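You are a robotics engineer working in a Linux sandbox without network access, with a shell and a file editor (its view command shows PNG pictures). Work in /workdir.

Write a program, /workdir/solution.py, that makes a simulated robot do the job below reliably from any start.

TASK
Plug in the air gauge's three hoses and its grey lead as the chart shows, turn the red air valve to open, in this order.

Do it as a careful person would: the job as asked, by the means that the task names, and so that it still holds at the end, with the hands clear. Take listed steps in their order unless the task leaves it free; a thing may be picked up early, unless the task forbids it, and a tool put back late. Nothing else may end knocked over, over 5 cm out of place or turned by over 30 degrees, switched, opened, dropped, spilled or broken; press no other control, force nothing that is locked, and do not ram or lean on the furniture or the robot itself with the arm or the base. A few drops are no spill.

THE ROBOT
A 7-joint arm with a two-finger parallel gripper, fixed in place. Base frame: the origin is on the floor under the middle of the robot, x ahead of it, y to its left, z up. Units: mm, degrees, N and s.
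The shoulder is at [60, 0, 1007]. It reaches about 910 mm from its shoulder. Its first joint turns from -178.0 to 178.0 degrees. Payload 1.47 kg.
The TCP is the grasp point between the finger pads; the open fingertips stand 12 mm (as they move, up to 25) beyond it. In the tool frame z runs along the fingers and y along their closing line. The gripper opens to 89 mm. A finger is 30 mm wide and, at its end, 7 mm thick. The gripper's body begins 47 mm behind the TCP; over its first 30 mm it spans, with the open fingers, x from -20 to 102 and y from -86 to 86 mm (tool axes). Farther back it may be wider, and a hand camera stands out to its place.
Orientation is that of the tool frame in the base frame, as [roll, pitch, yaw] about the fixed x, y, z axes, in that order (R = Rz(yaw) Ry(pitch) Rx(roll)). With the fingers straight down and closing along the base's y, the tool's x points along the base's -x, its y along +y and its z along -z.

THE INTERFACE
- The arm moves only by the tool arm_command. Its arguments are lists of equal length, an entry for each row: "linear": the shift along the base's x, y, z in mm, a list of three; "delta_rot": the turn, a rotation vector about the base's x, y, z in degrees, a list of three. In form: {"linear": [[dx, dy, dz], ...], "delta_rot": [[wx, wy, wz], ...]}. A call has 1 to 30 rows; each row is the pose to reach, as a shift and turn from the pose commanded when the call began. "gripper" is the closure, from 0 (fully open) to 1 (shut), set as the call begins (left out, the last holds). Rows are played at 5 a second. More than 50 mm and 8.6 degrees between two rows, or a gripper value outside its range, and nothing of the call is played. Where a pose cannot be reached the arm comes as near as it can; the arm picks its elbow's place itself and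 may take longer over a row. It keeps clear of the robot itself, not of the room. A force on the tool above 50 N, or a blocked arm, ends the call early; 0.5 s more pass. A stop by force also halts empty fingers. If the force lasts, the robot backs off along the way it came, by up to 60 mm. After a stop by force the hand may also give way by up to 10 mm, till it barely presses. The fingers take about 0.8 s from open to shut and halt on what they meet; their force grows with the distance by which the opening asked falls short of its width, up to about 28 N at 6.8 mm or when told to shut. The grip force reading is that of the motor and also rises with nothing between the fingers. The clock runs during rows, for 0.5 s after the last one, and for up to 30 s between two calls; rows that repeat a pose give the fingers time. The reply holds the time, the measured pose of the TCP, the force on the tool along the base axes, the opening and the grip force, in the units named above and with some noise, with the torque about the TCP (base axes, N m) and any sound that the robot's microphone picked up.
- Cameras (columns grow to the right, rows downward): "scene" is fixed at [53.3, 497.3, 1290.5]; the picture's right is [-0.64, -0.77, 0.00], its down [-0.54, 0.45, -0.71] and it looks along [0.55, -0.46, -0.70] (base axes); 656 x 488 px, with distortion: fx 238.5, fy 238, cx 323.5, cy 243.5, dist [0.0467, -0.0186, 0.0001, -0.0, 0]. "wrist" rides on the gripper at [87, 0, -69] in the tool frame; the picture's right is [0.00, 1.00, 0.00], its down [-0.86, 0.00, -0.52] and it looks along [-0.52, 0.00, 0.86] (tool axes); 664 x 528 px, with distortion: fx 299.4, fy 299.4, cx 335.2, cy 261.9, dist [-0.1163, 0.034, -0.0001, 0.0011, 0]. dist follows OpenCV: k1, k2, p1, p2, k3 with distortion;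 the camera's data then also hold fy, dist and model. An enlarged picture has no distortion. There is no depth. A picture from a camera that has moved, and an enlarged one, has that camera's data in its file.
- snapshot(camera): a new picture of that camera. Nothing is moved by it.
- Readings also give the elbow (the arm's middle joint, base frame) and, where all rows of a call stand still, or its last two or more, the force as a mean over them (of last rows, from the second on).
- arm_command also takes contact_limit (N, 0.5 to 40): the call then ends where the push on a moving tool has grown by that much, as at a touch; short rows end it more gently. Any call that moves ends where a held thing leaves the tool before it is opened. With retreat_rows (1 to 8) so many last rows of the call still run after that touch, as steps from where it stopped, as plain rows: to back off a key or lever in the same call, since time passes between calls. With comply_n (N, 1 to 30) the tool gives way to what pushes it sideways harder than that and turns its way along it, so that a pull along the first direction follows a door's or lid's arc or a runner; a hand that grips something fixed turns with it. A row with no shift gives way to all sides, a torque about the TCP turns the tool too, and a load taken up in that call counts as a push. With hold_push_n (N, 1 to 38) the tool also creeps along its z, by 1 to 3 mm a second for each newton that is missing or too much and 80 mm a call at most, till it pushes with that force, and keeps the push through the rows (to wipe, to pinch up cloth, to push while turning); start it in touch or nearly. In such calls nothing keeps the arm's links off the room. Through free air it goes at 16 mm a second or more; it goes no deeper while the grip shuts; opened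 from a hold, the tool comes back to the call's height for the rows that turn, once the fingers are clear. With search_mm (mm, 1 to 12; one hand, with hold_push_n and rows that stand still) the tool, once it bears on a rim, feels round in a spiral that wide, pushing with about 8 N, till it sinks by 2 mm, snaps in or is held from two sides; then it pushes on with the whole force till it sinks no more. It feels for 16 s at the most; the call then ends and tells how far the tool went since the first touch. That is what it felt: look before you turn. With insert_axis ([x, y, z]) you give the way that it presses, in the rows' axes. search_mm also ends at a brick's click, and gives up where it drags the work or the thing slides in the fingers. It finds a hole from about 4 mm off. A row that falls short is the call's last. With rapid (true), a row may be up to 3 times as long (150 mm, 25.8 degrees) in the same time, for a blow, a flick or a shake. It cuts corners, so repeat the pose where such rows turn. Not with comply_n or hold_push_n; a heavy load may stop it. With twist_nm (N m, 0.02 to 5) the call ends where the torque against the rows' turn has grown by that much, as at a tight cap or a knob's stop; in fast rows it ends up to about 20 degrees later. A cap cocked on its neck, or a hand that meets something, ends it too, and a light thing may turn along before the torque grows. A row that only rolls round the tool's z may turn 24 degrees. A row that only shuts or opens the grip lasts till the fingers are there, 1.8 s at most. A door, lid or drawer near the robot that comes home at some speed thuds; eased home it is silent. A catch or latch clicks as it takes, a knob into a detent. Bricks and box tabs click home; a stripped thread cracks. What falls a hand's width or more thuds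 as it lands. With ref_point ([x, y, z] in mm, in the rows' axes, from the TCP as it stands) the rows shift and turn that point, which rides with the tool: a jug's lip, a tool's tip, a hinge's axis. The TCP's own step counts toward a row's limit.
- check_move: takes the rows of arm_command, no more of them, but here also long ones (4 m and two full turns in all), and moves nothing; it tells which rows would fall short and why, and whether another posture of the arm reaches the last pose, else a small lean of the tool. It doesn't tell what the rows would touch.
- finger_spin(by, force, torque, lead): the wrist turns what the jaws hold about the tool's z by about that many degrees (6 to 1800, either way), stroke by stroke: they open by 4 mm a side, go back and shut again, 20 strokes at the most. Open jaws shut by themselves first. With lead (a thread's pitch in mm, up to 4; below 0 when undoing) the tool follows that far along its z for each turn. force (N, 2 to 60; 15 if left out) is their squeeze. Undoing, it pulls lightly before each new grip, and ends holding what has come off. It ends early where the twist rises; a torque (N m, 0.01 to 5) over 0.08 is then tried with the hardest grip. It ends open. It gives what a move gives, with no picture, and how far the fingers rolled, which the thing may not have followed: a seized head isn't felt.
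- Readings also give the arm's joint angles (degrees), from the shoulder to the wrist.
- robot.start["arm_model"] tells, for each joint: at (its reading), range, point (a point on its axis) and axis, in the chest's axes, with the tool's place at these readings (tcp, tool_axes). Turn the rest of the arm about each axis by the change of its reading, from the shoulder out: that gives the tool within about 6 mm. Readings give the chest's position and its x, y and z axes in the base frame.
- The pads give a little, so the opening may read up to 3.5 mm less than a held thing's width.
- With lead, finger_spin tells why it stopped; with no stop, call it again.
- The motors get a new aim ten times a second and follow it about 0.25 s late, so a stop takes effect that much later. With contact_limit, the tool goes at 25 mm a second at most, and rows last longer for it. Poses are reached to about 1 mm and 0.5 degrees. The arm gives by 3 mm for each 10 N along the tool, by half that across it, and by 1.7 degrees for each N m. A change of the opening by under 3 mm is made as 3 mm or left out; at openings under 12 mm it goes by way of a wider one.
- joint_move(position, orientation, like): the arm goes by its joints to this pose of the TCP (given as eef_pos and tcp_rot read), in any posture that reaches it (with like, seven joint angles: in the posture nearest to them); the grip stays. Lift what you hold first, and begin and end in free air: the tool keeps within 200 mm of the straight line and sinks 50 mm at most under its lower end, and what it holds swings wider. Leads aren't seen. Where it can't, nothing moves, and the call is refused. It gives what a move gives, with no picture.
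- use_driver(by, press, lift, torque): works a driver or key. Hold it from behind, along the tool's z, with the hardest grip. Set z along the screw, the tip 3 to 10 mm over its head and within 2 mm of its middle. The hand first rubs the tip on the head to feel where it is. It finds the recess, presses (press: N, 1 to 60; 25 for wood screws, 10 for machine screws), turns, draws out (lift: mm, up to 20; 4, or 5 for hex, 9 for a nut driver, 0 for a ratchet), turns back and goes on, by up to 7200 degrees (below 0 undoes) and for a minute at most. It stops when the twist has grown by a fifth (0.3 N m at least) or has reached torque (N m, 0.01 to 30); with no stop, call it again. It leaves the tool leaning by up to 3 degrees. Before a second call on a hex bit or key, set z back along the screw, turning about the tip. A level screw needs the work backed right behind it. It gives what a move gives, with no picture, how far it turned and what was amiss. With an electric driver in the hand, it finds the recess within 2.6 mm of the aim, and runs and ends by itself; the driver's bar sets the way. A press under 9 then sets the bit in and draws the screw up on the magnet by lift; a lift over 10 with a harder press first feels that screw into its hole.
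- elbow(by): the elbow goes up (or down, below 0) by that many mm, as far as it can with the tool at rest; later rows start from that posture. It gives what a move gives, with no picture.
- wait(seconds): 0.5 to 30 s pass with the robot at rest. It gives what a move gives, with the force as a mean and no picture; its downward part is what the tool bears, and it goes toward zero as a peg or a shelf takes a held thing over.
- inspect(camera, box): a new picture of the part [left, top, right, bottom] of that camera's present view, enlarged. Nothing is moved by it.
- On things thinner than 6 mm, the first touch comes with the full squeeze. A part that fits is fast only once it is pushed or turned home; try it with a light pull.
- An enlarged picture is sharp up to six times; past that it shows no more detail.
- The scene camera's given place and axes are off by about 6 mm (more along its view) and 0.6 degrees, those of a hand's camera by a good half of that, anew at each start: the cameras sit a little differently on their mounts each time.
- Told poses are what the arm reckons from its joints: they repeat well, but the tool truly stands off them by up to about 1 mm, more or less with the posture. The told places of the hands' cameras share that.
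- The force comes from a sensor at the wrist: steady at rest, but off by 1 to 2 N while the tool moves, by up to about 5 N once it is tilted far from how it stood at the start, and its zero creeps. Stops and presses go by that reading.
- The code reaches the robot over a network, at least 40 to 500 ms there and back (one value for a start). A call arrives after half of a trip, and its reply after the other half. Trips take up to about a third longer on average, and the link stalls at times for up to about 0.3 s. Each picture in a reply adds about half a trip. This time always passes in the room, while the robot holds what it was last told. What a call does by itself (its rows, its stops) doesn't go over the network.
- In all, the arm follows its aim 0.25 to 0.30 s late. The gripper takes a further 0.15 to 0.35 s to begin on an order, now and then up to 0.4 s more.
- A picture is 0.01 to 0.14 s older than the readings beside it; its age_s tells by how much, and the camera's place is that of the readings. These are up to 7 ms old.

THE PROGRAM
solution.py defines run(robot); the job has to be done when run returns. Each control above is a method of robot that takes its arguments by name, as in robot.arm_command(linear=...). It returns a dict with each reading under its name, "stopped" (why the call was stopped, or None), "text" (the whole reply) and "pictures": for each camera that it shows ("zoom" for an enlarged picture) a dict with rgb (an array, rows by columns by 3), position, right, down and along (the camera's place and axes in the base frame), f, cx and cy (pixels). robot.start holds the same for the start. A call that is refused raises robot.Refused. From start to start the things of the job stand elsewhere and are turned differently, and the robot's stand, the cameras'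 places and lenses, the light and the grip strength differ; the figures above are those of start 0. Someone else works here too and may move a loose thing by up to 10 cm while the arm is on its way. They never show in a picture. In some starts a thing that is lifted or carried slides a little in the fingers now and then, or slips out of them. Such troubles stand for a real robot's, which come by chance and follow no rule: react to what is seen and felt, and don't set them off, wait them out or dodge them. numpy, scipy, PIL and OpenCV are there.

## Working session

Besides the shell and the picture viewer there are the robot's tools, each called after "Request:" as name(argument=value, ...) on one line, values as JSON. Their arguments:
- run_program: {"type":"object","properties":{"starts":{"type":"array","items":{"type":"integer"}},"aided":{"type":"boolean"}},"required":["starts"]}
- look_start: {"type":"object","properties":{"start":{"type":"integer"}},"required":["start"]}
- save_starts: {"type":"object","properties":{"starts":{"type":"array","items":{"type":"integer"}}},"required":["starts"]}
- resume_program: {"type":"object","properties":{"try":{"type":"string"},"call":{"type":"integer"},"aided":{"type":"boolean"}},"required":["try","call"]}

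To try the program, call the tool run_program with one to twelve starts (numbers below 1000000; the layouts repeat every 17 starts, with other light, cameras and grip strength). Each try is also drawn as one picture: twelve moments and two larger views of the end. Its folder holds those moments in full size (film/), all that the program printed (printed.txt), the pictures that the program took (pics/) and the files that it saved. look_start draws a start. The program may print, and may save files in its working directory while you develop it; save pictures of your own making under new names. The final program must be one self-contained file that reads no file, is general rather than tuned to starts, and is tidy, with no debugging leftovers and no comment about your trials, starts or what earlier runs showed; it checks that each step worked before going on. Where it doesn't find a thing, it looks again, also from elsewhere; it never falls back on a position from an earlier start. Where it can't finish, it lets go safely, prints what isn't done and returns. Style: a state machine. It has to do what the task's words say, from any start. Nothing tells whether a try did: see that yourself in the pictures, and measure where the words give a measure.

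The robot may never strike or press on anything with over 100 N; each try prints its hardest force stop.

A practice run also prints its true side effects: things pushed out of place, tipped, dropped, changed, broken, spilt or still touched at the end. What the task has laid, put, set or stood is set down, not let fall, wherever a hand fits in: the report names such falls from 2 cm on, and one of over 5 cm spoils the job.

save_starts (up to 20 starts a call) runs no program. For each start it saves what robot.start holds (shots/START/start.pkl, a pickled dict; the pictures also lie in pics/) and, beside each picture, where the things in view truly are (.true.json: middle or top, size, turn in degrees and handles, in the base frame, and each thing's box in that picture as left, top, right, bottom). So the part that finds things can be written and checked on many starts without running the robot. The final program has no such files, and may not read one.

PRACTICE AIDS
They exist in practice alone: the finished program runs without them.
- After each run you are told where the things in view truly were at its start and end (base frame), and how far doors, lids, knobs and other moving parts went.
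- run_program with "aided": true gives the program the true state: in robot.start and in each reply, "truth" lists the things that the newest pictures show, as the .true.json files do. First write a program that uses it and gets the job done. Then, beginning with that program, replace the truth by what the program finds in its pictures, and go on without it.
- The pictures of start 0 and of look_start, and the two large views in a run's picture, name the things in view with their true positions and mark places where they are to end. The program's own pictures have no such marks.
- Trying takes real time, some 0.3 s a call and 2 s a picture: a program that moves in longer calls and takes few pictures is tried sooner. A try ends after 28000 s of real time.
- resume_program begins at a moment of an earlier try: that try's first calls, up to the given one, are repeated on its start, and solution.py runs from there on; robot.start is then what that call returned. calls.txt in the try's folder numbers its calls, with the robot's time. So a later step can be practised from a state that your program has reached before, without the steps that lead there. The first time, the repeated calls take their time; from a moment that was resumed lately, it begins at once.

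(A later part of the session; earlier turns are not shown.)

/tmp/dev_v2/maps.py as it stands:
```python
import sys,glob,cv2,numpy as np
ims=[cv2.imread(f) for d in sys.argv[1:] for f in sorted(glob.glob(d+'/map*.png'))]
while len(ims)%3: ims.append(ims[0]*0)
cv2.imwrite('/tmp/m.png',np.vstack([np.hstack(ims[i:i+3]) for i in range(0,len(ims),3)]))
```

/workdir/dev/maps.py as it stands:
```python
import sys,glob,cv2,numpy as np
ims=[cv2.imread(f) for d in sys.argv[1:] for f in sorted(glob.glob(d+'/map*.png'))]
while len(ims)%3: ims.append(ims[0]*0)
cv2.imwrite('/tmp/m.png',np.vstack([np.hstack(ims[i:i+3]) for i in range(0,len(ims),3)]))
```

```bash
cd /workdir && cat dev/p2_bench.py dev/p3_survey.py dev/p4z_inhand.py
```

```text
# ---------------------------------------------------------------- the gauge's make

SOCKETS = {'supply OUT': 0.0, 'ring gauge IN': 100.0, 'readout AIR': 192.5, 'readout A': 247.5,
           'readout KEY': 302.5, 'readout B': 357.5, 'bore gauge IN': 450.0, 'palm button IN': 550.0}
WIRING = {                  # the chart: each cord's two sockets, from left to right
    'blue': ('supply OUT', 'readout AIR'), 'red': ('ring gauge IN', 'readout A'),
    'yellow': ('readout B', 'bore gauge IN'), 'grey': ('readout KEY', 'palm button IN')}
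SOCKET_HEIGHT = 40.0
VALVE = vec(0, 98, 89)
VALVE_OPEN = 135.0          # bearing of the lever when it points to OPEN
BOXES = np.array([          # x from, x to, y from, y to, top
    [-38, 38, 0, 131, 73], [-26, 26, 72, 124, 92], [59, 141, 0, 81, 73], [62, 138, 4, 80, 95],
    [162, 389, 0, 133, 73], [178, 367, 66, 150, 125], [178, 367, 80, 160, 190],
    [409, 491, 0, 81, 73], [438, 462, 29, 53, 126], [514, 586, 0, 71, 73], [522, 578, 8, 64, 92]], float)
MARKS = {                   # points on the devices' tops, by their colour
    'blue': [(-22, 14, 72), (22, 14, 72), (0, 36, 72), (-27, 120, 72), (28, 88, 72)],
    'red': [(0, 98, 88)],
    'dark': [(100, 42, 90), (419, 10, 72), (481, 10, 72), (419, 70, 72), (481, 70, 72)],
    'pale': [(180, 20, 72), (230, 35, 72), (275, 20, 72), (320, 35, 72), (370, 20, 72)],
    'green': [(550, 36, 90), (538, 36, 88), (562, 36, 88), (550, 24, 88), (550, 48, 88)],
    'yellow': [(521, 6, 70), (579, 6, 70), (521, 64, 70), (579, 64, 70)]}


# ---------------------------------------------------------------- finding the row

def paint_maps(rgb):
    """How well each pixel fits each of the devices' paints, from 0 to 1."""
    image = blur(rgb, 0.7) + 6
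    red, green, blue = np.moveaxis(np.log(image), -1, 0)
    light = image.mean(2) / np.percentile(image.mean(2), 70)
    plain = 1 - ramp(np.log(image.max(2) / image.min(2)), 0.25, 0.45)
    return {'blue': ramp(blue - red, 0.3, 0.6) * ramp(blue - green, 0.1, 0.25),
            'red': ramp(red - green, 0.45, 0.75),
            'green': ramp(green - red, 0.2, 0.45) * ramp(green - blue, 0.1, 0.3),
            'yellow': ramp(green - blue, 0.5, 0.85) * (1 - ramp(red - green, 0.35, 0.55)),
            'dark': (1 - ramp(light, 0.5, 0.75)) * plain,
            'pale': ramp(light, 0.55, 0.8) * plain}


def find_row(pictures):
    """The bench frame that puts the devices' paints where the pictures show them,
    and how well it does so, from 0 to 1."""
    views = [View(picture) for picture in pictures]
    paints = [paint_maps(view.rgb) for view in views]
    cell, reach = 10.0, 150

    def overhead(level):
        plane = sheet((-reach * cell, -reach * cell, level), (cell, 0, 0), (0, cell, 0), 2 * reach, 2 * reach)
        return {name: blur(np.max([view.sample(maps[name], plane) for view, maps in zip(views, paints)], 0), 1.0)
                for name in MARKS}

    guesses = []
    for top in range(660, 841, 40):
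        maps = overhead(top + 78)
        for yaw in range(0, 360, 3):
            score = 0
            for name, marks in MARKS.items():
                shifts = np.round(np.array(marks) @ turn('z', yaw).T / cell).astype(int) + reach // 2
                score = score + sum(maps[name][j:j + reach, i:i + reach] for i, j, _ in shifts) / len(marks)
            j, i = np.unravel_index(np.argmax(score), score.shape)
            guesses.append((score[j, i], ((i - reach // 2) * cell, (j - reach // 2) * cell, top, yaw)))

    def misfit(place, smooth):
        frame, total = Frame(place[:3], place[3]), 0.0
        for name, marks in MARKS.items():
            points = frame.to_base(marks)[None]
            seen = np.array([view.sample(maps[name], points)[0] for view, maps in zip(views, smooth)])
            total += 0.7 * seen.max(0).mean() + 0.3 * seen.mean()
        return -total / len(MARKS)

    smooth = [{name: 0.5 * (blur(image, 1.0) + blur(image, 4.0)) for name, image in maps.items()} for maps in paints]
    fits = [minimize(misfit, guess, args=(smooth,), method='Nelder-Mead', options={
        'initial_simplex': np.vstack([guess, guess + np.diag([12, 12, 20, 2])]), 'xatol': 0.5, 'fatol': 1e-3})
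        for _, guess in sorted(guesses, reverse=True)[:4]]
    best = min(fits, key=lambda fit: fit.fun).x
    return Frame(best[:3], wrap(best[3])), -misfit(best, paints)


def find_lever(view):
    """Bearing (0 to 180) of the valve's red lever; None if it does not show."""
    plane = sheet(VALVE - (40, 40, 0), (0.5, 0, 0), (0, 0.5, 0), 161, 161)
    red = view.sample(paint_maps(view.rgb)['red'], plane) > 0.5
    points = plane[ndimage.binary_fill_holes(ndimage.binary_closing(red, iterations=4))][:, :2]
    if len(points) < 1500:
        return None
    spreads, ways = np.linalg.eigh(np.cov(points.T))
    return bearing(ways[:, 1]) % 180 if spreads[1] > 2 * spreads[0] else None

# ---------------------------------------------------------------- sockets and camera

FINGERS_IN_VIEW = np.array([(-120, 300), (-112, 42), (-160, 42), (-235, 135), (-400, 215), (-400, 300)])


def unhidden(view):
    """The part of a wrist picture that the hand leaves free."""
    mask = np.ones(view.rgb.shape[:2], np.uint8)
    if view.picture.get('opening', 89) < 80:
        mask[round(view.centre[1]) + 22:] = 0
    for side in (1, -1):
        cv2.fillPoly(mask, [np.round(FINGERS_IN_VIEW * (side, 1) + view.centre).astype(np.int32)], 0)
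    mask[-32:] = 0
    return mask


def disc_mean(image, inner, outer):
    steps = np.arange(-math.ceil(outer), math.ceil(outer) + 1)
    radius = np.hypot(*np.meshgrid(steps, steps))
    kernel = ramp(outer - radius, -0.5, 0.5) * (ramp(radius - inner, -0.5, 0.5) if inner else 1)
    return cv2.filter2D(image, -1, kernel / kernel.sum(), borderType=cv2.BORDER_REPLICATE)


def peak(score):
    """Column and row of the maximum to a fraction of a cell; None on the rim."""
    row, column = np.unravel_index(np.argmax(score), score.shape)
    if not (0 < row < score.shape[0] - 1 and 0 < column < score.shape[1] - 1):
        return None
    offsets = [(after - before) / (2 * (2 * top - before - after) + 1e-9)
               for before, top, after in (score[row, column - 1:column + 2], score[row - 1:row + 2, column])]
    return vec(column, row) + offsets


def spot_sockets(view, slack):
    """Pixels of the sockets, dark holes in brass nuts, that lie within slack of their places."""
    cell, left, high = 0.5, -60.0, 90.0
    face = sheet((left, 0, high), (cell, 0, 0), (0, 0, -cell), 1340, 200)
    free = cv2.erode(view.sample(unhidden(view), face), np.ones((37, 37), np.uint8)) > 0
    red, _, blue = np.moveaxis(view.sample(view.rgb.astype(np.float32), face) + 8, -1, 0)
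    nut = disc_mean(red, 5.2 / cell, 7.6 / cell)
    hole = (nut - disc_mean(red, 0, 3.6 / cell)) / nut
    brass = disc_mean((red - blue) / (red + blue), 5.2 / cell, 7.6 / cell)
    score = np.clip(hole, 0, 1) * ramp(brass, 0.1, 0.3) * free

    def window(x, shift, half):
        column, row = np.round(vec(x - left, high - SOCKET_HEIGHT) / cell + shift).astype(int)
        return slice(row - half, row + half + 1), slice(column - half, column + half + 1)

    half = round(slack / cell)
    joint = sum(ndimage.maximum_filter(score, 7)[window(x, 0, half)] for x in SOCKETS.values())
    shift = np.array(np.unravel_index(np.argmax(blur(joint, 2)), joint.shape)[::-1]) - half
    found = {}
    for name, x in SOCKETS.items():
        rows, columns = window(x, shift, 14)
        sight = view.place - vec(x, 0, SOCKET_HEIGHT)
        at = peak(score[rows, columns])
        if at is not None and score[rows, columns].max() > 0.22 and -sight[1] > 0.4 * np.linalg.norm(sight):
            column, row = at + (columns.start, rows.start)
            if free[int(row) - 2:int(row) + 3, int(column) - 2:int(column) + 3].all():
                found[name] = view.project(vec(left + column * cell, 0, high - row * cell))
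    return found


def fit_bench(pictures, frame, mount, slack, top=None):
    """Bench frame and camera mount that put the sockets where all pictures show them.
    Also gives the number of sightings that agree within 2 pixels."""
    seen = [(picture, spot_sockets(View(picture, frame, mount), slack)) for picture in pictures]
    seen = [(picture, np.array([(SOCKETS[name], 0, SOCKET_HEIGHT) for name in found]), np.array(list(found.values())))
            for picture, found in seen if found]
    if len(seen) < 3:
        return frame, mount, 0

    def offsets(guess):
        return np.vstack([View(picture, Frame(guess[:3], guess[3]), guess[4:]).project(places) - pixels
                          for picture, places, pixels in seen])

    def misfit(guess):
        touch = [] if top is None else [(guess[2] - top) / 0.4]
        return np.r_[offsets(guess).ravel(), guess[4:7] / 5, guess[7:] / 0.6, touch]

    best = least_squares(misfit, np.r_[frame.origin, frame.yaw, mount], loss='soft_l1').x
    return Frame(best[:3], best[3]), best[4:], int((np.linalg.norm(offsets(best), axis=1) < 2).sum())

# ---------------------------------------------------------------- the plug in the fingers

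def plug_edges(colour):
    """Points on a plug's edges in its own axes, with the edges' directions and the normals
    of the faces that meet there; the last array marks those that roll with the hexagon."""
    ahead, edges = vec(1, 0, 0), []

    def out(degrees):
        return vec(0, math.cos(math.radians(degrees)), math.sin(math.radians(degrees)))

    def line(start, end, count, normals=(UP, UP), rolls=False):
        a, b = (along * ahead + radius * out(degrees) for along, radius, degrees in (start, end))
        edges.extend((a + (b - a) * (k + 0.5) / count, b - a, *normals, rolls) for k in range(count))

    def arc(along, radius, degrees):
        edges.extend((along * ahead + radius * out(d), out(d + 90), UP, UP, False) for d in degrees)

    for d in range(0, 360, 60):
        side = out(d + 30)
        line((-14, 8.5, d), (10, 8.5, d), 8, (out(d - 30), side), True)
        for along, radius, count, normal in ((BODY_FRONT, 7.6, 3, ahead), (11, 8.5, 3, side),
                                             (-14.8, 8.5, 3, side), (-17.4, 6.8, 5, side - 0.4 * ahead)):
            line((along, radius, d), (along, radius, d + 60), count, (normal, normal), True)
    pin = 2.9 if colour == 'grey' else 4.1
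    for d in (0, 180):
        line((14, pin, d), (23, pin, d), 7)
        line((-21, 4.2, d), (BOOT_BACK, 3.5, d), 3)
    arc(BODY_FRONT, pin, range(30, 151, 20))
    arc(PIN_TIP - 1.2, pin, range(30, 151, 20))
    arc(PIN_TIP, pin - 1.2, range(230, 311, 20))
    arc(BOOT_BACK, 3.5, range(30, 151, 15))
    return [np.array(column) for column in zip(*edges)]


class EdgeFit:
    """Scores poses of a held plug by the edges in an enlarged wrist picture.  A pose is the
    middle in the tool's axes from the fingertips, the tool pitch at which the plug is level,
    its skew and its roll."""

    def __init__(self, view, tip, axes, colour):
        self.edges = plug_edges(colour)
        self.image = np.log(view.rgb.astype(np.float32) + 12)
        self.eye = axes.T @ (view.place - tip)
        self.lens = axes.T @ view.axes @ np.array([[view.focal[0], 0, 0], [0, view.focal[1], 0], [*view.centre, 1]])
        self.pixel = view.focal[0] / 1240
        self.tensor = None

    def sharpen(self, sigma):
        """Measure the picture's edges at this scale, each against the strongest near it."""
        sigma *= self.pixel
        smooth = blur(self.image, sigma)
        du, dv = cv2.Sobel(smooth, -1, 1, 0) * sigma / 8, cv2.Sobel(smooth, -1, 0, 1) * sigma / 8
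        tensor = np.stack([(du * du).sum(2), (du * dv).sum(2), (dv * dv).sum(2)], -1)
        size = 2 * round(1.5 * sigma) + 1
        strongest = blur(cv2.dilate(np.sqrt(tensor[..., 0] + tensor[..., 2]), np.ones((size, size), np.uint8)), sigma)
        self.tensor = tensor / (strongest[..., None] + 0.04) ** 2

    def scores(self, poses):
        points, ways, first, second, rolls = self.edges
        level = np.diag([1, -1, -1]) @ Rotation.from_euler('YZ', poses[:, 3:5], degrees=True).as_matrix()
        rolled = level @ Rotation.from_euler('x', poses[:, 5:], degrees=True).as_matrix()

        def placed(vectors):
            return np.where(rolls[:, None], vectors @ rolled.transpose(0, 2, 1), vectors @ level.transpose(0, 2, 1))

        offsets = placed(points)
        sight = poses[:, None, :3] + offsets - self.eye
        facing = np.minimum((placed(first) * sight).sum(-1), (placed(second) * sight).sum(-1))
        _, across, up = np.moveaxis(offsets @ level, -1, 0)
        behind_pin = rolls * (up < 0) * (1 - ramp(np.abs(across), 4, 5))
        in_pads = (sight[..., 0] + self.eye[0] < 15) * ramp(np.abs(across), 7.6, 8.2)
        shown = ramp(-facing, 0, 22) * (1 - behind_pin) * (1 - in_pads)
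        seen, step = sight @ self.lens, placed(ways) @ self.lens
        pixels = seen[..., :2] / seen[..., 2:]
        u, v = np.moveaxis(step[..., :2] - pixels * step[..., 2:], -1, 0)
        uu, uv, vv = np.moveaxis(cv2.remap(self.tensor, pixels.astype(np.float32), None, cv2.INTER_LINEAR), -1, 0)
        strength = np.sqrt(np.maximum(uu * v * v - 2 * uv * u * v + vv * u * u, 0) / (u * u + v * v))
        return (shown * strength).sum(1) / shown.sum(1)

    def best(self, middle, pitch):
        """The pose that fits best near this guess, and its score."""
        deeper = (middle - self.eye) / np.linalg.norm(middle - self.eye)
        moves = np.eye(6)
        moves[:3, :3] = np.cross((0, 1, 0), deeper), deeper, (0, 1, 0)
        self.sharpen(6.0)
        poses = []
        for roll in range(-30, 30, 12):
            trials = np.r_[middle, pitch, 0, 0] + grid(np.arange(-11, 11.1, 1), (-5, 0, 5), np.arange(-2.4, 2.5, 1.2),
                                                       np.arange(-14, 22, 7), (0,), (roll,)) @ moves
            poses.extend(trials[np.argsort(-self.scores(trials))[:3]])
        poses = np.array(poses)
        scatter = np.random.default_rng(0).normal(size=(9, 40, 6)) * (0.4, 1.5, 0.3, 2.5, 1.0, 5.0) @ moves
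        for sigma, spread, keep in ((4.0, 1.2, 6), (2.5, 0.9, 2), (1.8, 0.5, 1), (1.4, 0.25, 1)):
            self.sharpen(sigma)
            for k, steps in enumerate(scatter):
                trials = poses[:, None] + np.r_[steps, -steps] * spread * 0.92 ** k
                scores = self.scores(trials.reshape(-1, 6)).reshape(len(poses), -1)
                poses = np.take_along_axis(trials, np.argsort(-scores)[:, :7, None], 1).mean(1)
            poses = poses[np.argsort(-self.scores(poses))[:keep]]
        return poses[0], float(self.scores(poses)[0])
```

```bash
cd /workdir && python3 dev/maps.py runs/018_start22 && python3 -c "
import cv2; im=cv2.imread('/tmp/m.png'); print(im.shape); cv2.imwrite('/tmp/m.png', im[:im.shape[0]//9*5])"; grep -n "^== \(haul\|shift\|pick\)\|TROUBLE\|move" runs/018_start22/log.txt | cut -c1-150
```

```text
(1845, 1950, 3)
24:== shift ring gauge IN red [-158 -98] 183 arc 0 [183 9 0] open 28 clutter 0
25:   move [-60 32] 0.0 expect [-218 -66]
44:== shift supply OUT blue [-131 -218] 187 arc 0 [187 9 0] open 28 clutter 0
45:   move [-144 64] 0.0 expect [-275 -154]
64:== pick readout B yellow [34 -87] 145 arc 0 [145 9 0] open 28 clutter 1
112:== shift supply OUT blue [-131 -162] 174 arc 0 [174 9 0] open 28 clutter 0
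113:   move [-144 16] 0.0 expect [-275 -146]
136:== haul bore gauge IN yellow [281 -473] -96 arc 216.0 [89 0 0] open 18 clutter 0
162:== haul bore gauge IN yellow [548 -389] -42 arc 228.0 [115 0 0] open 18 clutter 0
164:!! TROUBLE haul the yellow cord is no longer where it was
178:== haul bore gauge IN yellow [569 -364] -33 arc 216.0 [134 0 0] open 18 clutter 1
180:!! TROUBLE haul the yellow cord is no longer where it was
196:== haul bore gauge IN yellow [576 -352] -29 arc 240.0 [118 0 0] open 18 clutter 0
198:!! TROUBLE haul the yellow cord is no longer where it was
214:== haul bore gauge IN yellow [571 -361] -32 arc 264.0 [108 0 0] open 18 clutter 0
221:!! TROUBLE haul the fingers shut on nothing
238:== haul bore gauge IN yellow [567 -353] -28 arc 288.0 [83 0 0] open 18 clutter 0
264:== haul bore gauge IN yellow [559 -357] -30 arc 276.0 [106 0 0] open 18 clutter 0
266:!! TROUBLE haul the yellow cord is no longer where it was
282:== haul bore gauge IN yellow [567 -348] -27 arc 300.0 [101 0 0] open 18 clutter 0
284:!! TROUBLE haul the yellow cord is no longer where it was
300:== haul bore gauge IN yellow [564 -350] -28 arc 312.0 [100 0 0] open 18 clutter 4
302:!! TROUBLE haul the yellow cord is no longer where it was
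318:== pick readout KEY grey [231 -112] 180 arc 0 [180 9 0] open 28 clutter 0
367:== pick readout AIR blue [189 -138] 4 arc 0 [4 9 0] open 28 clutter 0
418:== pick readout A red [247 -73] 0 arc 0 [-0 9 0] open 28 clutter 0
469:== pick ring gauge IN red [-128 -81] 158 arc 0 [158 9 0] open 28 clutter 0
520:== pick supply OUT blue [-103 -186] 159 arc 0 [159 9 0] open 28 clutter 0
569:== pick palm button IN grey [675 -161] 6 arc 0 [6 9 0] open 28 clutter 0
618:!! TROUBLE choose no plug is to be had
633:== haul bore gauge IN yellow [558 -361] -31 arc 228.0 [102 0 0] open 18 clutter 0
635:!! TROUBLE haul the yellow cord is no longer where it was
651:== haul bore gauge IN yellow [561 -356] -30 arc 240.0 [106 0 0] open 18 clutter 0
653:!! TROUBLE haul the yellow cord is no longer where it was
669:== haul bore gauge IN yellow [559 -357] -30 arc 264.0 [105 0 0] open 18 clutter 0
671:!! TROUBLE haul the yellow cord is no longer where it was
687:== haul bore gauge IN yellow [561 -356] -30 arc 276.0 [106 0 0] open 18 clutter 3
689:!! TROUBLE haul the yellow cord is no longer where it was
705:== haul bore gauge IN yellow [563 -352] -28 arc 216.0 [108 0 0] open 18 clutter 15
707:!! TROUBLE haul the yellow cord is no longer where it was
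723:== haul bore gauge IN yellow [561 -356] -30 arc 300.0 [100 0 0] open 18 clutter 51
725:!! TROUBLE haul the yellow cord is no longer where it was
```

View /tmp/m.png

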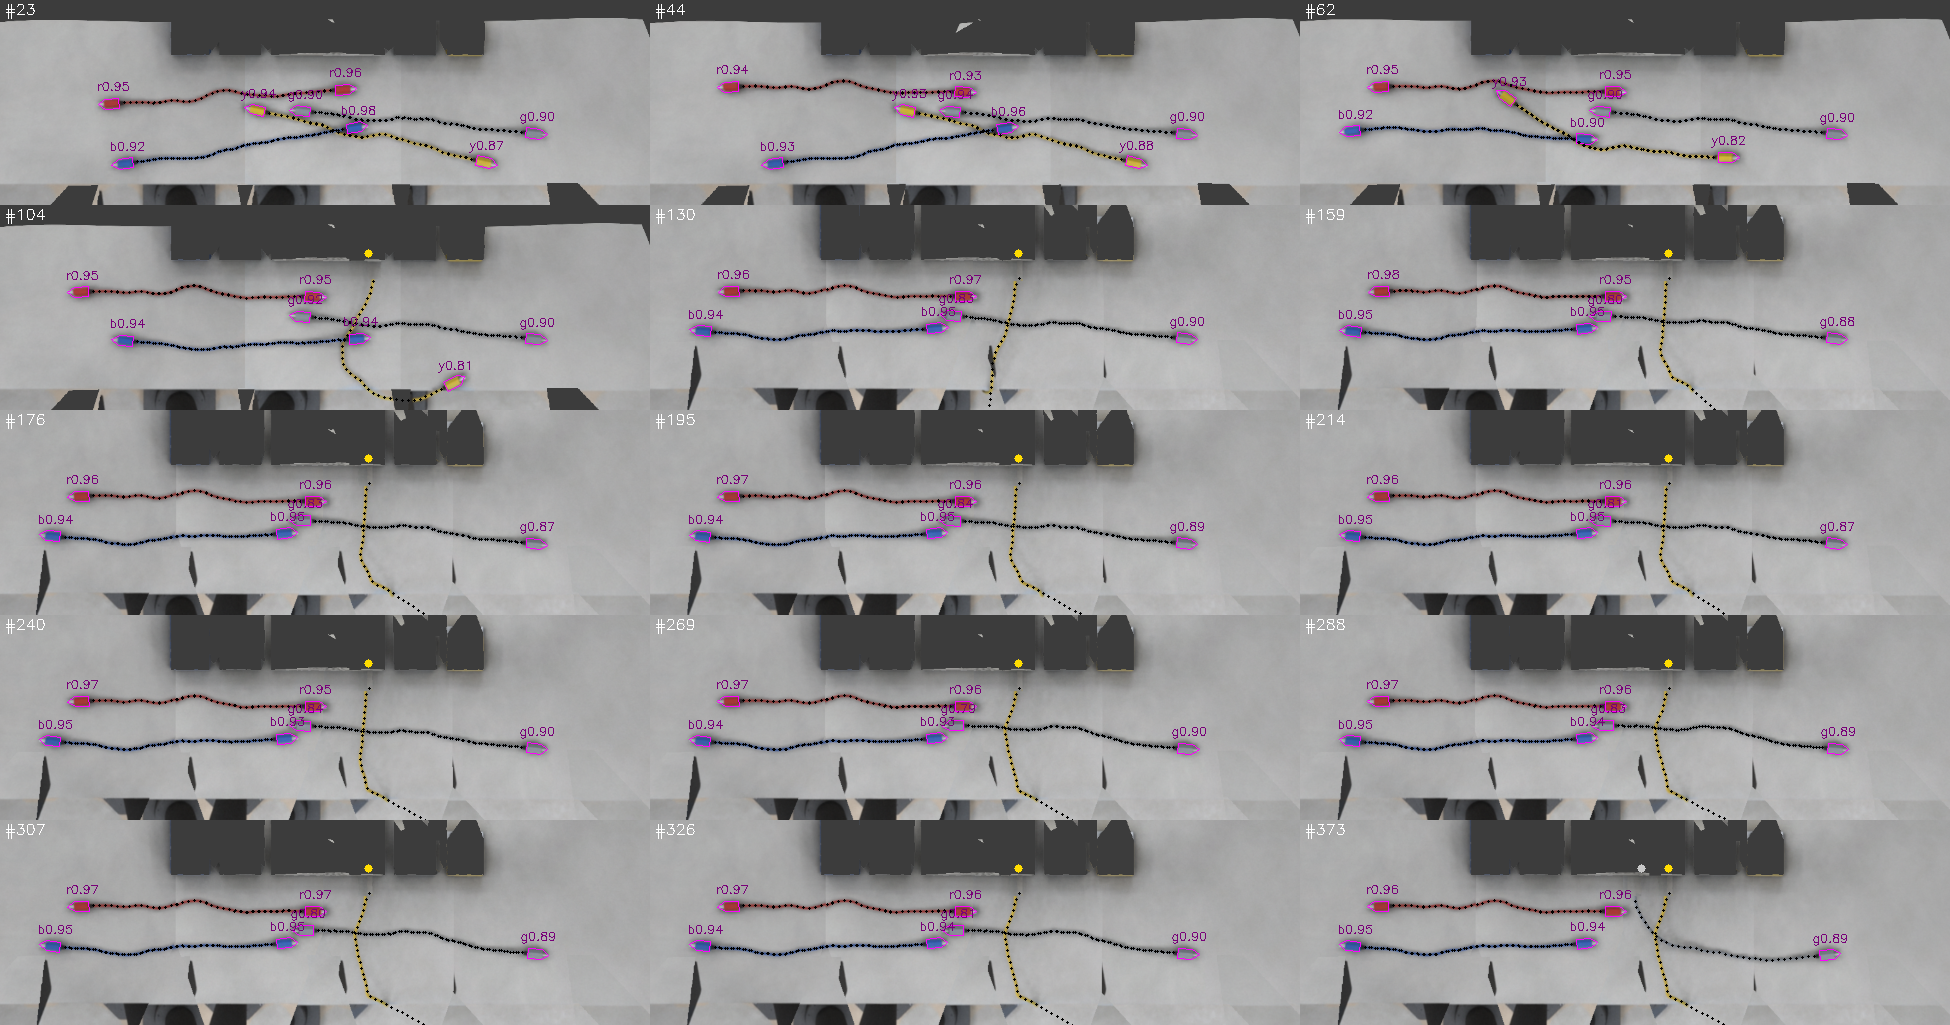

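```bash
cd /workdir && sed -n 136,200p runs/018_start22/log.txt | cut -c1-170; ls runs/018_start22/pics | head -90 | tr '\n' ' '; cat dev/mont.py
```

```text
== haul bore gauge IN yellow [281 -473] -96 arc 216.0 [89 0 0] open 18 clutter 0
  #131 t226 [302.6 -297.8 95.2] [88.2 11.9 -0.1] F [0.6 0.5 0.0] w 18.5  J [-28 -1 31 -43] 
  #134 t228 [302.9 -231.9 22.8] [88.6 -0.0 0.1] F [0.4 0.2 0.0] w 18.5  J [-22 7 31 -39] 
  #135 t229 [302.9 -232.0 25.1] [88.6 0.1 0.1] F [0.4 -0.1 -0.2] w 18.5  J [-22 7 32 -39] 
  #136 t230 [303.0 -232.0 24.1] [88.6 0.1 0.1] F [0.2 -0.3 0.0] w 18.5  J [-22 7 31 -39] 
  #137 t231 [303.0 -232.0 24.1] [88.6 0.1 0.1] F [0.1 -0.2 0.0] w 18.5  J [-22 7 31 -39] 
  #138 t234 [303.0 -232.4 0.1] [88.6 -0.0 0.1] F [0.4 0.4 0.8] w 18.5  J [-20 10 27 -41] stopped in row 11: the force on the tool changed by as much 
  #139 t236 [303.0 -232.5 0.1] [88.6 0.1 0.1] F [0.5 0.4 0.4] w 3.5  J [-20 10 27 -41] 
  #140 t242 [353.4 -140.9 181.7] [178.8 -0.3 -0.2] F [1.1 3.1 -5.3] w 3.5  J [-12 2 62 -124] 
== set_down
  #141 t245 [353.2 -141.3 33.0] [178.7 -0.0 -0.1] F [0.4 0.2 0.2] w 3.5  J [-12 8 40 -128] 
  #142 t246 [353.2 -141.1 33.3] [178.7 -0.1 -0.2] F [0.3 0.3 0.2] w 3.5  J [-12 8 40 -128] 
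  #143 t249 [352.8 -141.2 4.0] [178.7 -0.0 -0.2] F [-0.1 -0.1 0.5] w 3.5  J [-11 8 36 -128] stopped in row 11: the force on the tool changed by as much 
== let_go
  #144 t251 [352.8 -141.3 4.4] [178.7 -0.0 -0.2] F [-0.2 -0.5 0.7] w 17.5  J [-11 8 36 -128] 
  #145 t253 [352.8 -141.7 149.6] [178.7 -0.1 -0.2] F [-0.1 0.3 -0.6] w 17.5  J [-12 3 57 -125] 
== look
  #146 t256 [579.9 -171.8 225.4] [89.9 16.2 0.0] F [-0.1 0.2 -0.6] w 88.9  J [-26 29 68 -70] 
  #148 t259 [269.7 -173.3 226.1] [89.9 16.0 0.1] F [-0.0 0.3 -0.3] w 88.9  J [-13 6 48 -33] 
  #150 t262 [-40.1 -172.8 225.8] [89.9 16.0 0.1] F [0.3 0.6 -0.7] w 88.9  J [19 6 47 12] 
  #152 t264 [-169.5 -109.1 181.0] [89.9 19.5 -0.3] F [-0.0 0.1 -0.6] w 88.9  J [37 -15 37 41] 
  #154 t267 [120.7 -110.3 182.5] [90.2 20.2 0.1] F [0.3 -0.0 -0.3] w 88.9  J [7 8 32 -14] 
  #156 t269 [419.8 -109.6 181.4] [90.2 20.2 0.1] F [-0.0 0.1 -0.6] w 88.9  J [-12 24 44 -57] 
  #158 t271 [639.4 -109.4 181.2] [89.7 19.9 0.3] F [-0.3 -0.0 -1.0] w 88.9  J [-14 30 71 -65] 
   edge -261.25 gaps [2.5] {'supply OUT': ('[-275 -143]', 174, 0.95), 'readout AIR': ('[189 -138]', 4, 0.95), 'ring gauge IN': ('[-219 -64]', 182, 0.98), 'readout A': ('[
== choose
== haul bore gauge IN yellow [548 -389] -42 arc 228.0 [115 0 0] open 18 clutter 0
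  #160 t275 [385.6 -283.1 95.3] [114.7 11.8 -0.4] F [0.1 -0.1 -0.1] w 17.8  J [-13 18 41 -91] 
!! TROUBLE haul the yellow cord is no longer where it was
== recover
== let_go
  #162 t277 [387.8 -287.6 150.9] [114.7 11.8 -0.5] F [0.1 0.1 -0.7] w 17.8  J [-13 13 50 -87] 
== look
  #163 t279 [579.5 -172.2 224.6] [89.9 16.1 0.4] F [-0.4 0.1 -1.2] w 88.9  J [-18 24 67 -67] 
  #165 t281 [269.7 -173.1 226.0] [89.9 15.9 -0.4] F [0.1 -0.2 -0.5] w 88.9  J [-5 9 48 -35] 
  #167 t284 [-39.7 -172.9 226.0] [90.3 16.2 -0.1] F [-0.1 -0.0 -0.7] w 88.9  J [28 12 48 6] 
  #169 t287 [-170.2 -108.3 181.8] [89.7 20.0 0.3] F [-0.0 -0.0 -0.6] w 88.9  J [51 -14 36 40] 
  #171 t289 [121.3 -110.7 182.0] [90.1 20.1 -0.1] F [-0.2 -0.4 -0.6] w 88.9  J [17 12 32 -17] 
  #173 t292 [419.3 -109.7 181.9] [90.1 20.0 0.1] F [-0.4 0.1 -0.5] w 88.9  J [-2 20 44 -55] 
  #175 t294 [639.8 -109.4 182.1] [89.9 19.9 0.1] F [-0.0 0.3 0.3] w 88.9  J [-4 21 69 -63] 
   edge -261.25 gaps [1.5] {'supply OUT': ('[-276 -143]', 174, 0.94), 'readout AIR': ('[189 -137]', 5, 0.95), 'ring gauge IN': ('[-219 -64]', 182, 0.96), 'readout A': ('[
== choose
== haul bore gauge IN yellow [569 -364] -33 arc 216.0 [134 0 0] open 18 clutter 1
  #177 t298 [410.5 -280.8 94.1] [134.0 12.0 -0.2] F [-0.3 -0.1 -0.4] w 17.5  J [-1 16 48 -110] 
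!! TROUBLE haul the yellow cord is no longer where it was
== recover
== let_go
  #179 t300 [414.1 -284.0 150.7] [134.0 11.9 -0.2] F [-0.3 -0.1 -0.9] w 17.5  J [-2 14 57 -108] 
== look
  #180 t302 [580.2 -172.6 226.1] [89.9 16.0 -0.2] F [-0.3 -0.0 -0.2] w 88.9  J [-5 17 65 -64] 
  #182 t304 [269.3 -173.2 225.1] [90.0 16.0 0.3] F [-0.1 -0.1 -0.1] w 88.9  J [7 14 49 -39] 
  #184 t307 [-39.9 -172.4 225.1] [90.3 16.1 0.1] F [-0.0 0.4 -0.7] w 88.9  J [37 19 49 0] 
  #186 t310 [-169.1 -109.2 182.1] [89.8 20.1 0.0] F [0.3 0.1 -0.7] w 88.9  J [72 -10 36 37] 
  #188 t312 [99.1 -180.3 220.4] [90.0 10.0 0.0] F [-0.0 0.1 -0.5] w 88.9  J [24 15 55 -17] 
  #189 t313 [100.0 -179.9 220.3] [90.1 10.0 0.0] F [-0.2 0.2 -0.5] w 88.9  J [33 20 57 -22] 
  #190 t314 [119.8 -109.4 181.1] [90.1 19.8 0.2] F [0.3 0.6 -0.5] w 88.9  J [36 21 34 -23] 
  #192 t317 [420.4 -110.7 182.5] [89.7 20.1 -0.1] F [0.1 0.3 -0.6] w 88.9  J [17 14 42 -51] 
  #194 t319 [639.7 -109.2 181.5] [90.0 20.1 0.0] F [-0.4 0.3 -0.8] w 88.9  J [11 8 67 -58] 
   edge -261.25 gaps [1.8] {'supply OUT': ('[-276 -143]', 175, 0.94), 'readout AIR': ('[189 -137]', 4, 0.95), 'ring gauge IN': ('[-219 -64]', 183, 0.97), 'readout A': ('[
== choose
== haul bore gauge IN yellow [576 -352] -29 arc 240.0 [118 0 0] open 18 clutter 0
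  #196 t323 [384.8 -270.7 95.2] [118.5 11.8 0.1] F [0.2 0.5 -0.4] w 17.8  J [18 16 42 -92] 
!! TROUBLE haul the yellow cord is no longer where it was
== recover
== let_go
000_scene.json 000_scene.png 000_wrist.json 000_wrist.png 004_wrist.json 004_wrist.png 006_wrist.json 006_wrist.png 009_wrist.json 009_wrist.png 011_wrist.json 011_wrist.png 014_wrist.json 014_wrist.png 016_wrist.json 016_wrist.png 019_wrist.json 019_wrist.png 025_wrist.json 025_wrist.png 027_wrist.json 027_wrist.png 030_wrist.json 030_wrist.png 037_wrist.json 037_wrist.png 052_wrist.json 052_wrist.png 055_wrist.json 055_wrist.png 057_wrist.json 057_wrist.png 060_wrist.json 060_wrist.png 075_wrist.json 075_wrist.png 078_wrist.json 078_wrist.png 080_wrist.json 080_wrist.png 083_wrist.json 083_wrist.png 091_zoom.json 091_zoom.png 125_wrist.json 125_wrist.png 127_wrist.json 127_wrist.png 129_wrist.json 129_wrist.png 132_wrist.json 132_wrist.png 146_wrist.json 146_wrist.png 148_wrist.json 148_wrist.png 150_wrist.json 150_wrist.png 152_wrist.json 152_wrist.png 154_wrist.json 154_wrist.png 157_wrist.json 157_wrist.png 159_wrist.json 159_wrist.png 161_wrist.json 161_wrist.png 178_wrist.json 178_wrist.png 181_wrist.json 181_wrist.png 183_wrist.json 183_wrist.png 185_wrist.json 185_wrist.png 187_wrist.json 187_wrist.png 189_wrist.json 189_wrist.png 191_wrist.json 191_wrist.png 194_wrist.json 194_wrist.png 197_wrist.json 197_wrist.png 199_wrist.json 199_wrist.png 201_wrist.json 201_wrist.png import sys,cv2,numpy as np
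def mont(fs,out,cols=3,w=660,h=525,label=True):
    ims=[]
    for f in fs:
        im=cv2.imread(f) if isinstance(f,str) else f
        s=min(w/im.shape[1],h/im.shape[0]); im=cv2.resize(im,None,fx=s,fy=s,interpolation=cv2.INTER_AREA if s<1 else cv2.INTER_CUBIC)
        c=np.zeros((h,w,3),np.uint8); c[:min(h,im.shape[0]),:min(w,im.shape[1])]=im[:h,:w]
        if label and isinstance(f,str): cv2.putText(c,f.split('/')[-1][:-4],(4,14),0,0.5,(255,0,255),1)
        ims.append(c)
    while len(ims)%cols: ims.append(ims[0]*0)
    cv2.imwrite(out,np.vstack([np.hstack(ims[i:i+cols]) for i in range(0,len(ims),cols)]))
if __name__=='__main__':
    cols=int(sys.argv[1]); w=int(sys.argv[2]); mont(sys.argv[3:],'/tmp/m.png',cols,w,int(w*0.795))
```

View /workdir/runs/018_start22/film.png

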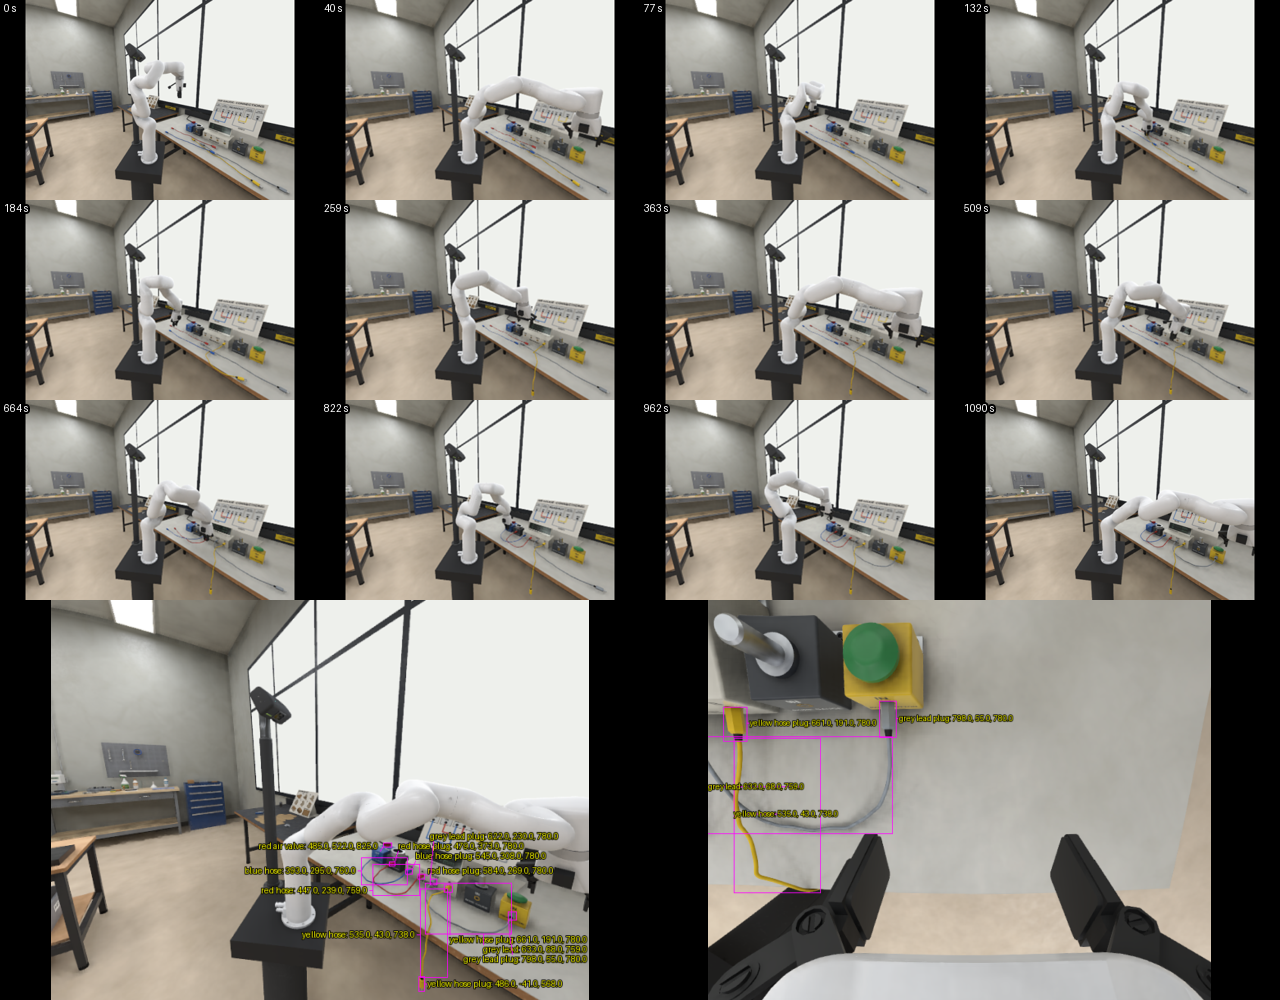

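```bash
cd /workdir/runs/018_start22/pics && python3 ../../../dev/mont.py 3 640 127_wrist.png 157_wrist.png 161_wrist.png 181_wrist.png 189_wrist.png 194_wrist.png
```

```text
(no output)
```

View /tmp/m.png

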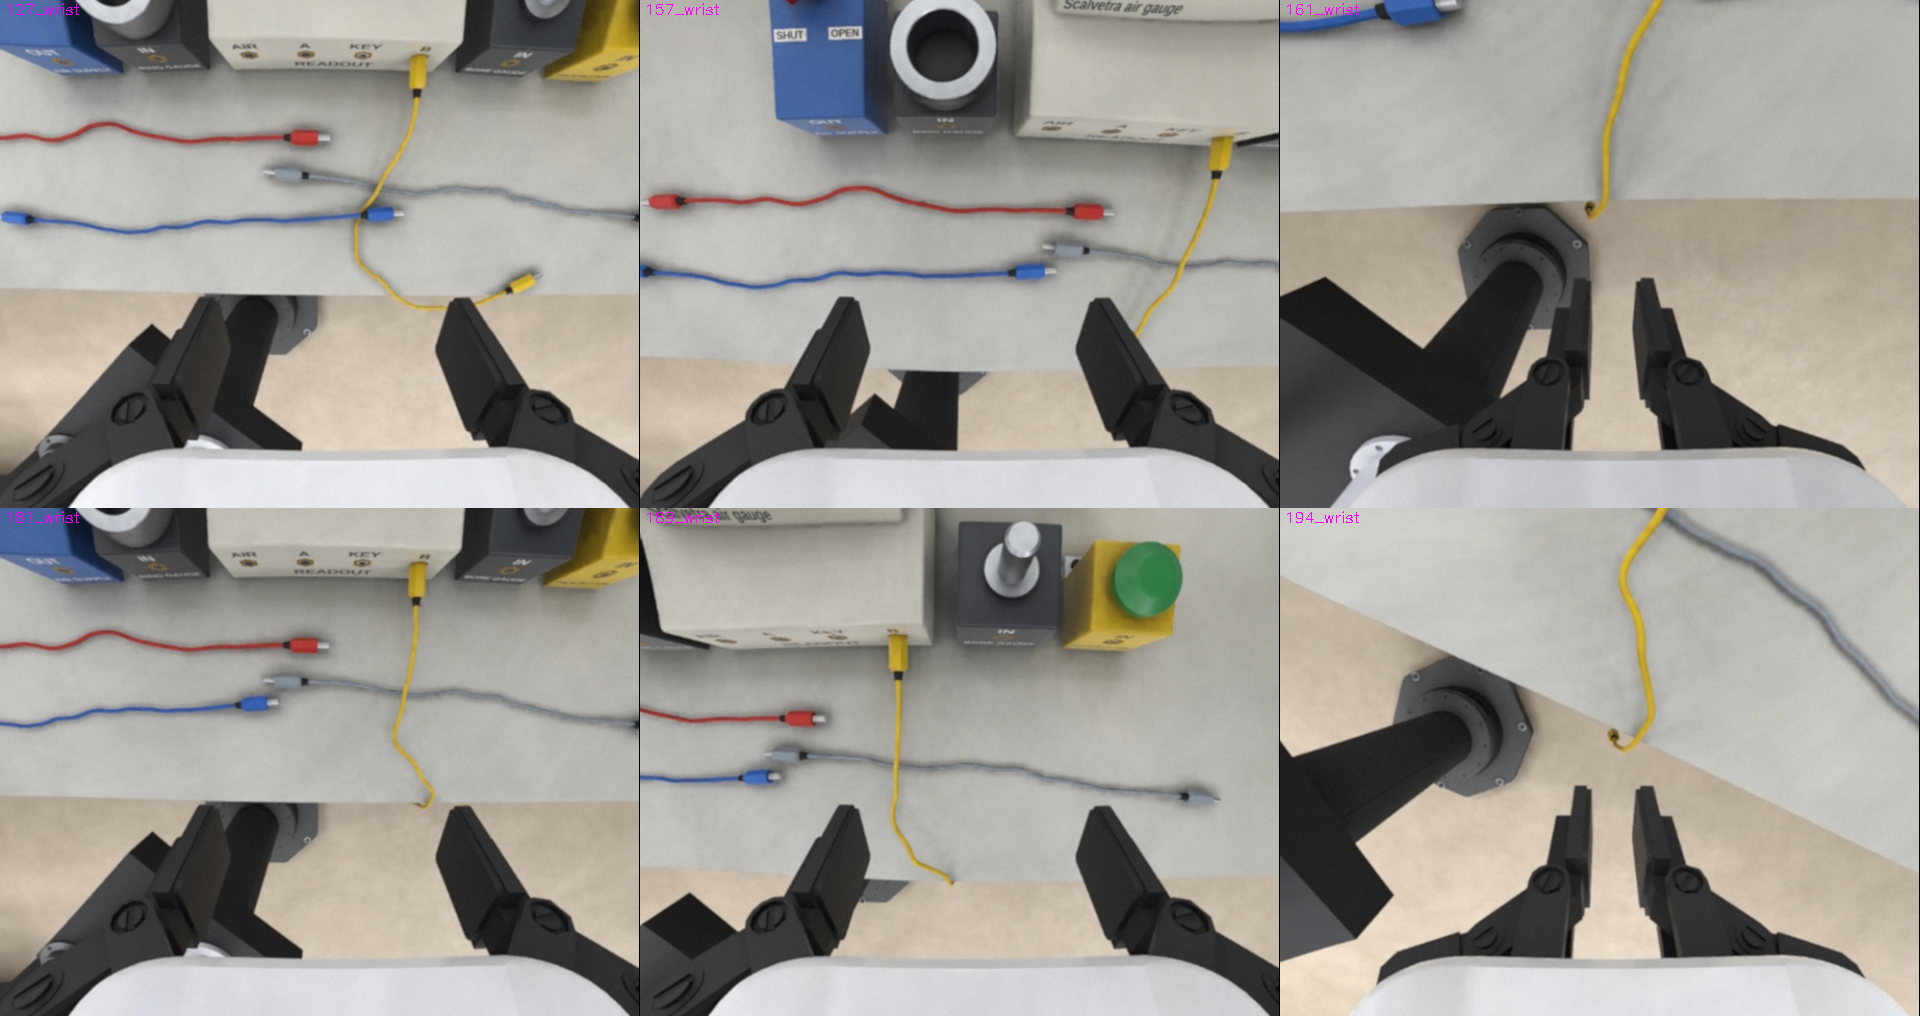

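```bash
cd /workdir && for s in 18 11; do echo "--- $s"; n=$(grep -n "== look_at_valve" runs/018_start$s/log.txt | head -1 | cut -d: -f1); sed -n "$((n-6)),$((n+30))p" runs/018_start$s/log.txt | cut -c1-230; done; grep -n "TROUBLE" runs/018_start{2,7,8,9,11,12,14,16,18,20}/log.txt | grep -v "no way" | cut -c1-160
```

```text
--- 18
== look
  #414 t644 [580.1 -172.4 225.3] [90.1 15.8 0.2] F [-0.0 0.3 0.4] w 88.4  J [15 9 66 -70] 
  #416 t646 [269.8 -173.1 225.1] [90.0 16.2 -0.2] F [0.3 -0.2 0.3] w 88.4  J [21 28 59 -66] 
  #418 t650 [-39.7 -172.2 226.2] [89.9 16.0 0.1] F [0.2 0.0 0.3] w 88.4  J [24 22 64 -5] 
   edge -262.5 gaps [1.5 0.0 0.0 -0.2 0.5 1.5 0.8 2.6] {}
== choose
== look_at_valve
  #420 t651 [-39.8 -172.2 226.2] [89.9 16.0 0.1] F [0.1 0.0 0.3] w 88.4  J [24 22 64 -5] 
  #421 t653 [-0.6 46.0 148.4] [90.1 25.0 0.3] F [-0.4 0.2 0.2] w 39.6  J [36 6 18 -2] 
   lever 44.84559276599305
== turn_valve
  #423 t656 [0.8 97.4 104.9] [44.7 15.0 -0.3] F [-0.1 0.0 0.3] w 39.6  J [38 -35 45 76] 
  #424 t657 [0.7 97.4 105.0] [44.7 15.0 -0.3] F [-0.1 0.2 0.2] w 39.6  J [38 -35 45 76] 
  #425 t659 [0.0 97.9 80.9] [44.7 15.0 -0.3] F [0.1 0.1 0.2] w 39.6  J [36 -38 42 79] 
  #426 t662 [-0.1 98.0 81.1] [44.8 15.0 -0.4] F [-0.1 0.6 0.3] w 10.0  J [36 -38 42 79] 
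  #427 t667 [2.0 97.8 81.0] [135.1 14.8 0.5] F [1.7 -1.5 0.2] w 10.0  J [64 -35 39 -24] stopped in row 21: the torque grew by the amount asked; the 
  #428 t669 [2.0 97.8 81.0] [135.1 14.8 0.5] F [0.2 -0.4 -0.1] w 40.0  J [64 -35 39 -24] 
  #429 t670 [2.2 97.5 141.1] [135.1 14.9 0.5] F [0.0 -0.2 -0.0] w 40.0  J [72 -28 46 -27] 
== look_at_valve
  #430 t671 [1.6 97.6 149.5] [135.1 14.9 0.5] F [0.0 0.5 0.5] w 40.0  J [73 -27 48 -28] 
  #431 t673 [0.4 46.0 148.2] [90.4 24.9 -0.2] F [0.0 -0.2 0.2] w 40.0  J [114 -28 20 23] 
   lever 134.8347953193493
== look
  #433 t676 [100.0 -180.0 220.0] [89.8 10.0 -0.1] F [0.3 -0.2 0.2] w 40.0  J [143 -35 76 17] 
!! TROUBLE look it found no way there; nothing moved
== recover
== let_go
== look
  #434 t677 [99.9 -179.9 219.9] [89.8 9.8 -0.1] F [0.1 -0.1 -0.1] w 40.0  J [143 -35 76 17] 
!! TROUBLE look it found no way there; nothing moved
== recover
== let_go
== look
  #435 t678 [99.8 -179.9 219.8] [90.3 10.1 0.3] F [-0.1 -0.4 0.1] w 40.0  J [143 -35 76 16] 
!! TROUBLE look it found no way there; nothing moved
== recover
== let_go
--- 11
== look
  #461 t708 [580.1 -173.4 225.7] [90.0 15.9 0.2] F [0.3 0.2 0.0] w 88.9  J [8 13 67 -72] 
  #463 t710 [269.6 -172.8 225.0] [89.9 16.0 -0.1] F [0.3 -0.0 0.0] w 88.9  J [16 25 58 -63] 
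  #465 t713 [-39.4 -172.4 226.2] [89.9 16.0 -0.2] F [0.5 -0.2 0.1] w 88.9  J [25 23 64 -6] 
   edge -261.25 gaps [0.0 -0.5 0.0 0.2 -0.5 0.0 0.5 0.6] {}
== choose
== look_at_valve
  #467 t715 [-39.2 -172.3 226.3] [89.9 16.0 -0.1] F [0.6 -0.3 -0.0] w 88.9  J [25 23 64 -6] 
  #468 t717 [-0.8 45.9 148.0] [89.9 24.9 0.4] F [0.4 -0.5 -0.6] w 39.5  J [39 6 18 -1] 
   lever 44.82154357294465
== turn_valve
  #470 t719 [1.0 98.1 104.8] [45.2 15.1 -0.1] F [0.4 -0.5 -0.2] w 39.5  J [39 -36 45 76] 
  #471 t720 [0.9 98.0 104.9] [45.2 15.1 -0.1] F [0.3 -0.4 -0.1] w 39.5  J [39 -36 45 76] 
  #472 t723 [-0.5 97.8 80.9] [45.2 15.1 -0.2] F [0.4 0.0 0.1] w 39.5  J [37 -39 42 79] 
  #473 t725 [-0.3 97.4 81.3] [45.1 15.1 -0.2] F [0.7 -1.4 1.2] w 9.9  J [37 -39 42 79] 
  #474 t730 [0.2 97.5 81.4] [135.3 14.8 0.3] F [0.9 -0.4 -0.0] w 9.9  J [65 -36 40 -22] stopped in row 21: the torque grew by the amount asked; the 
  #475 t732 [0.2 97.5 81.4] [135.2 14.8 0.3] F [0.5 -0.2 -0.2] w 40.0  J [65 -36 40 -22] 
  #476 t734 [-0.0 96.5 141.5] [135.3 14.8 0.3] F [0.4 0.1 0.3] w 40.0  J [73 -30 47 -26] 
== look_at_valve
  #477 t735 [0.7 97.5 150.2] [135.2 14.9 0.3] F [0.1 0.0 -0.3] w 40.0  J [74 -29 48 -26] 
  #478 t737 [-0.6 45.5 147.3] [90.4 25.1 -0.1] F [-0.1 -0.1 0.3] w 40.0  J [112 -29 20 24] 
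   lever 134.95022458379717
== look
  #480 t739 [99.8 -179.7 220.5] [89.8 10.1 0.2] F [0.1 0.2 -0.2] w 40.0  J [143 -36 76 18] 
!! TROUBLE look it found no way there; nothing moved
== recover
== let_go
== look
  #481 t740 [100.0 -180.0 219.5] [89.9 9.7 -0.2] F [-0.5 0.1 0.3] w 40.0  J [143 -36 76 18] 
!! TROUBLE look it found no way there; nothing moved
== recover
== let_go
== look
  #482 t741 [99.8 -180.0 220.3] [90.4 10.0 0.2] F [0.1 0.3 0.4] w 40.0  J [143 -36 76 17] 
!! TROUBLE look it found no way there; nothing moved
== recover
== let_go
runs/018_start8/log.txt:383:!! TROUBLE shift cannot get over the plug
runs/018_start8/log.txt:462:!! TROUBLE choose no plug is to be had
runs/018_start8/log.txt:479:!! TROUBLE carry stopped on the way to the socket
runs/018_start9/log.txt:70:!! TROUBLE take_aim the plug has left the fingers
runs/018_start11/log.txt:448:!! TROUBLE pick cannot get over the plug
runs/018_start12/log.txt:109:!! TROUBLE shift the fingers came down on something
runs/018_start12/log.txt:204:!! TROUBLE shift the fingers shut on nothing
runs/018_start14/log.txt:164:!! TROUBLE carry stopped on the way to the socket
runs/018_start16/log.txt:72:!! TROUBLE carry stopped on the way to the socket
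```

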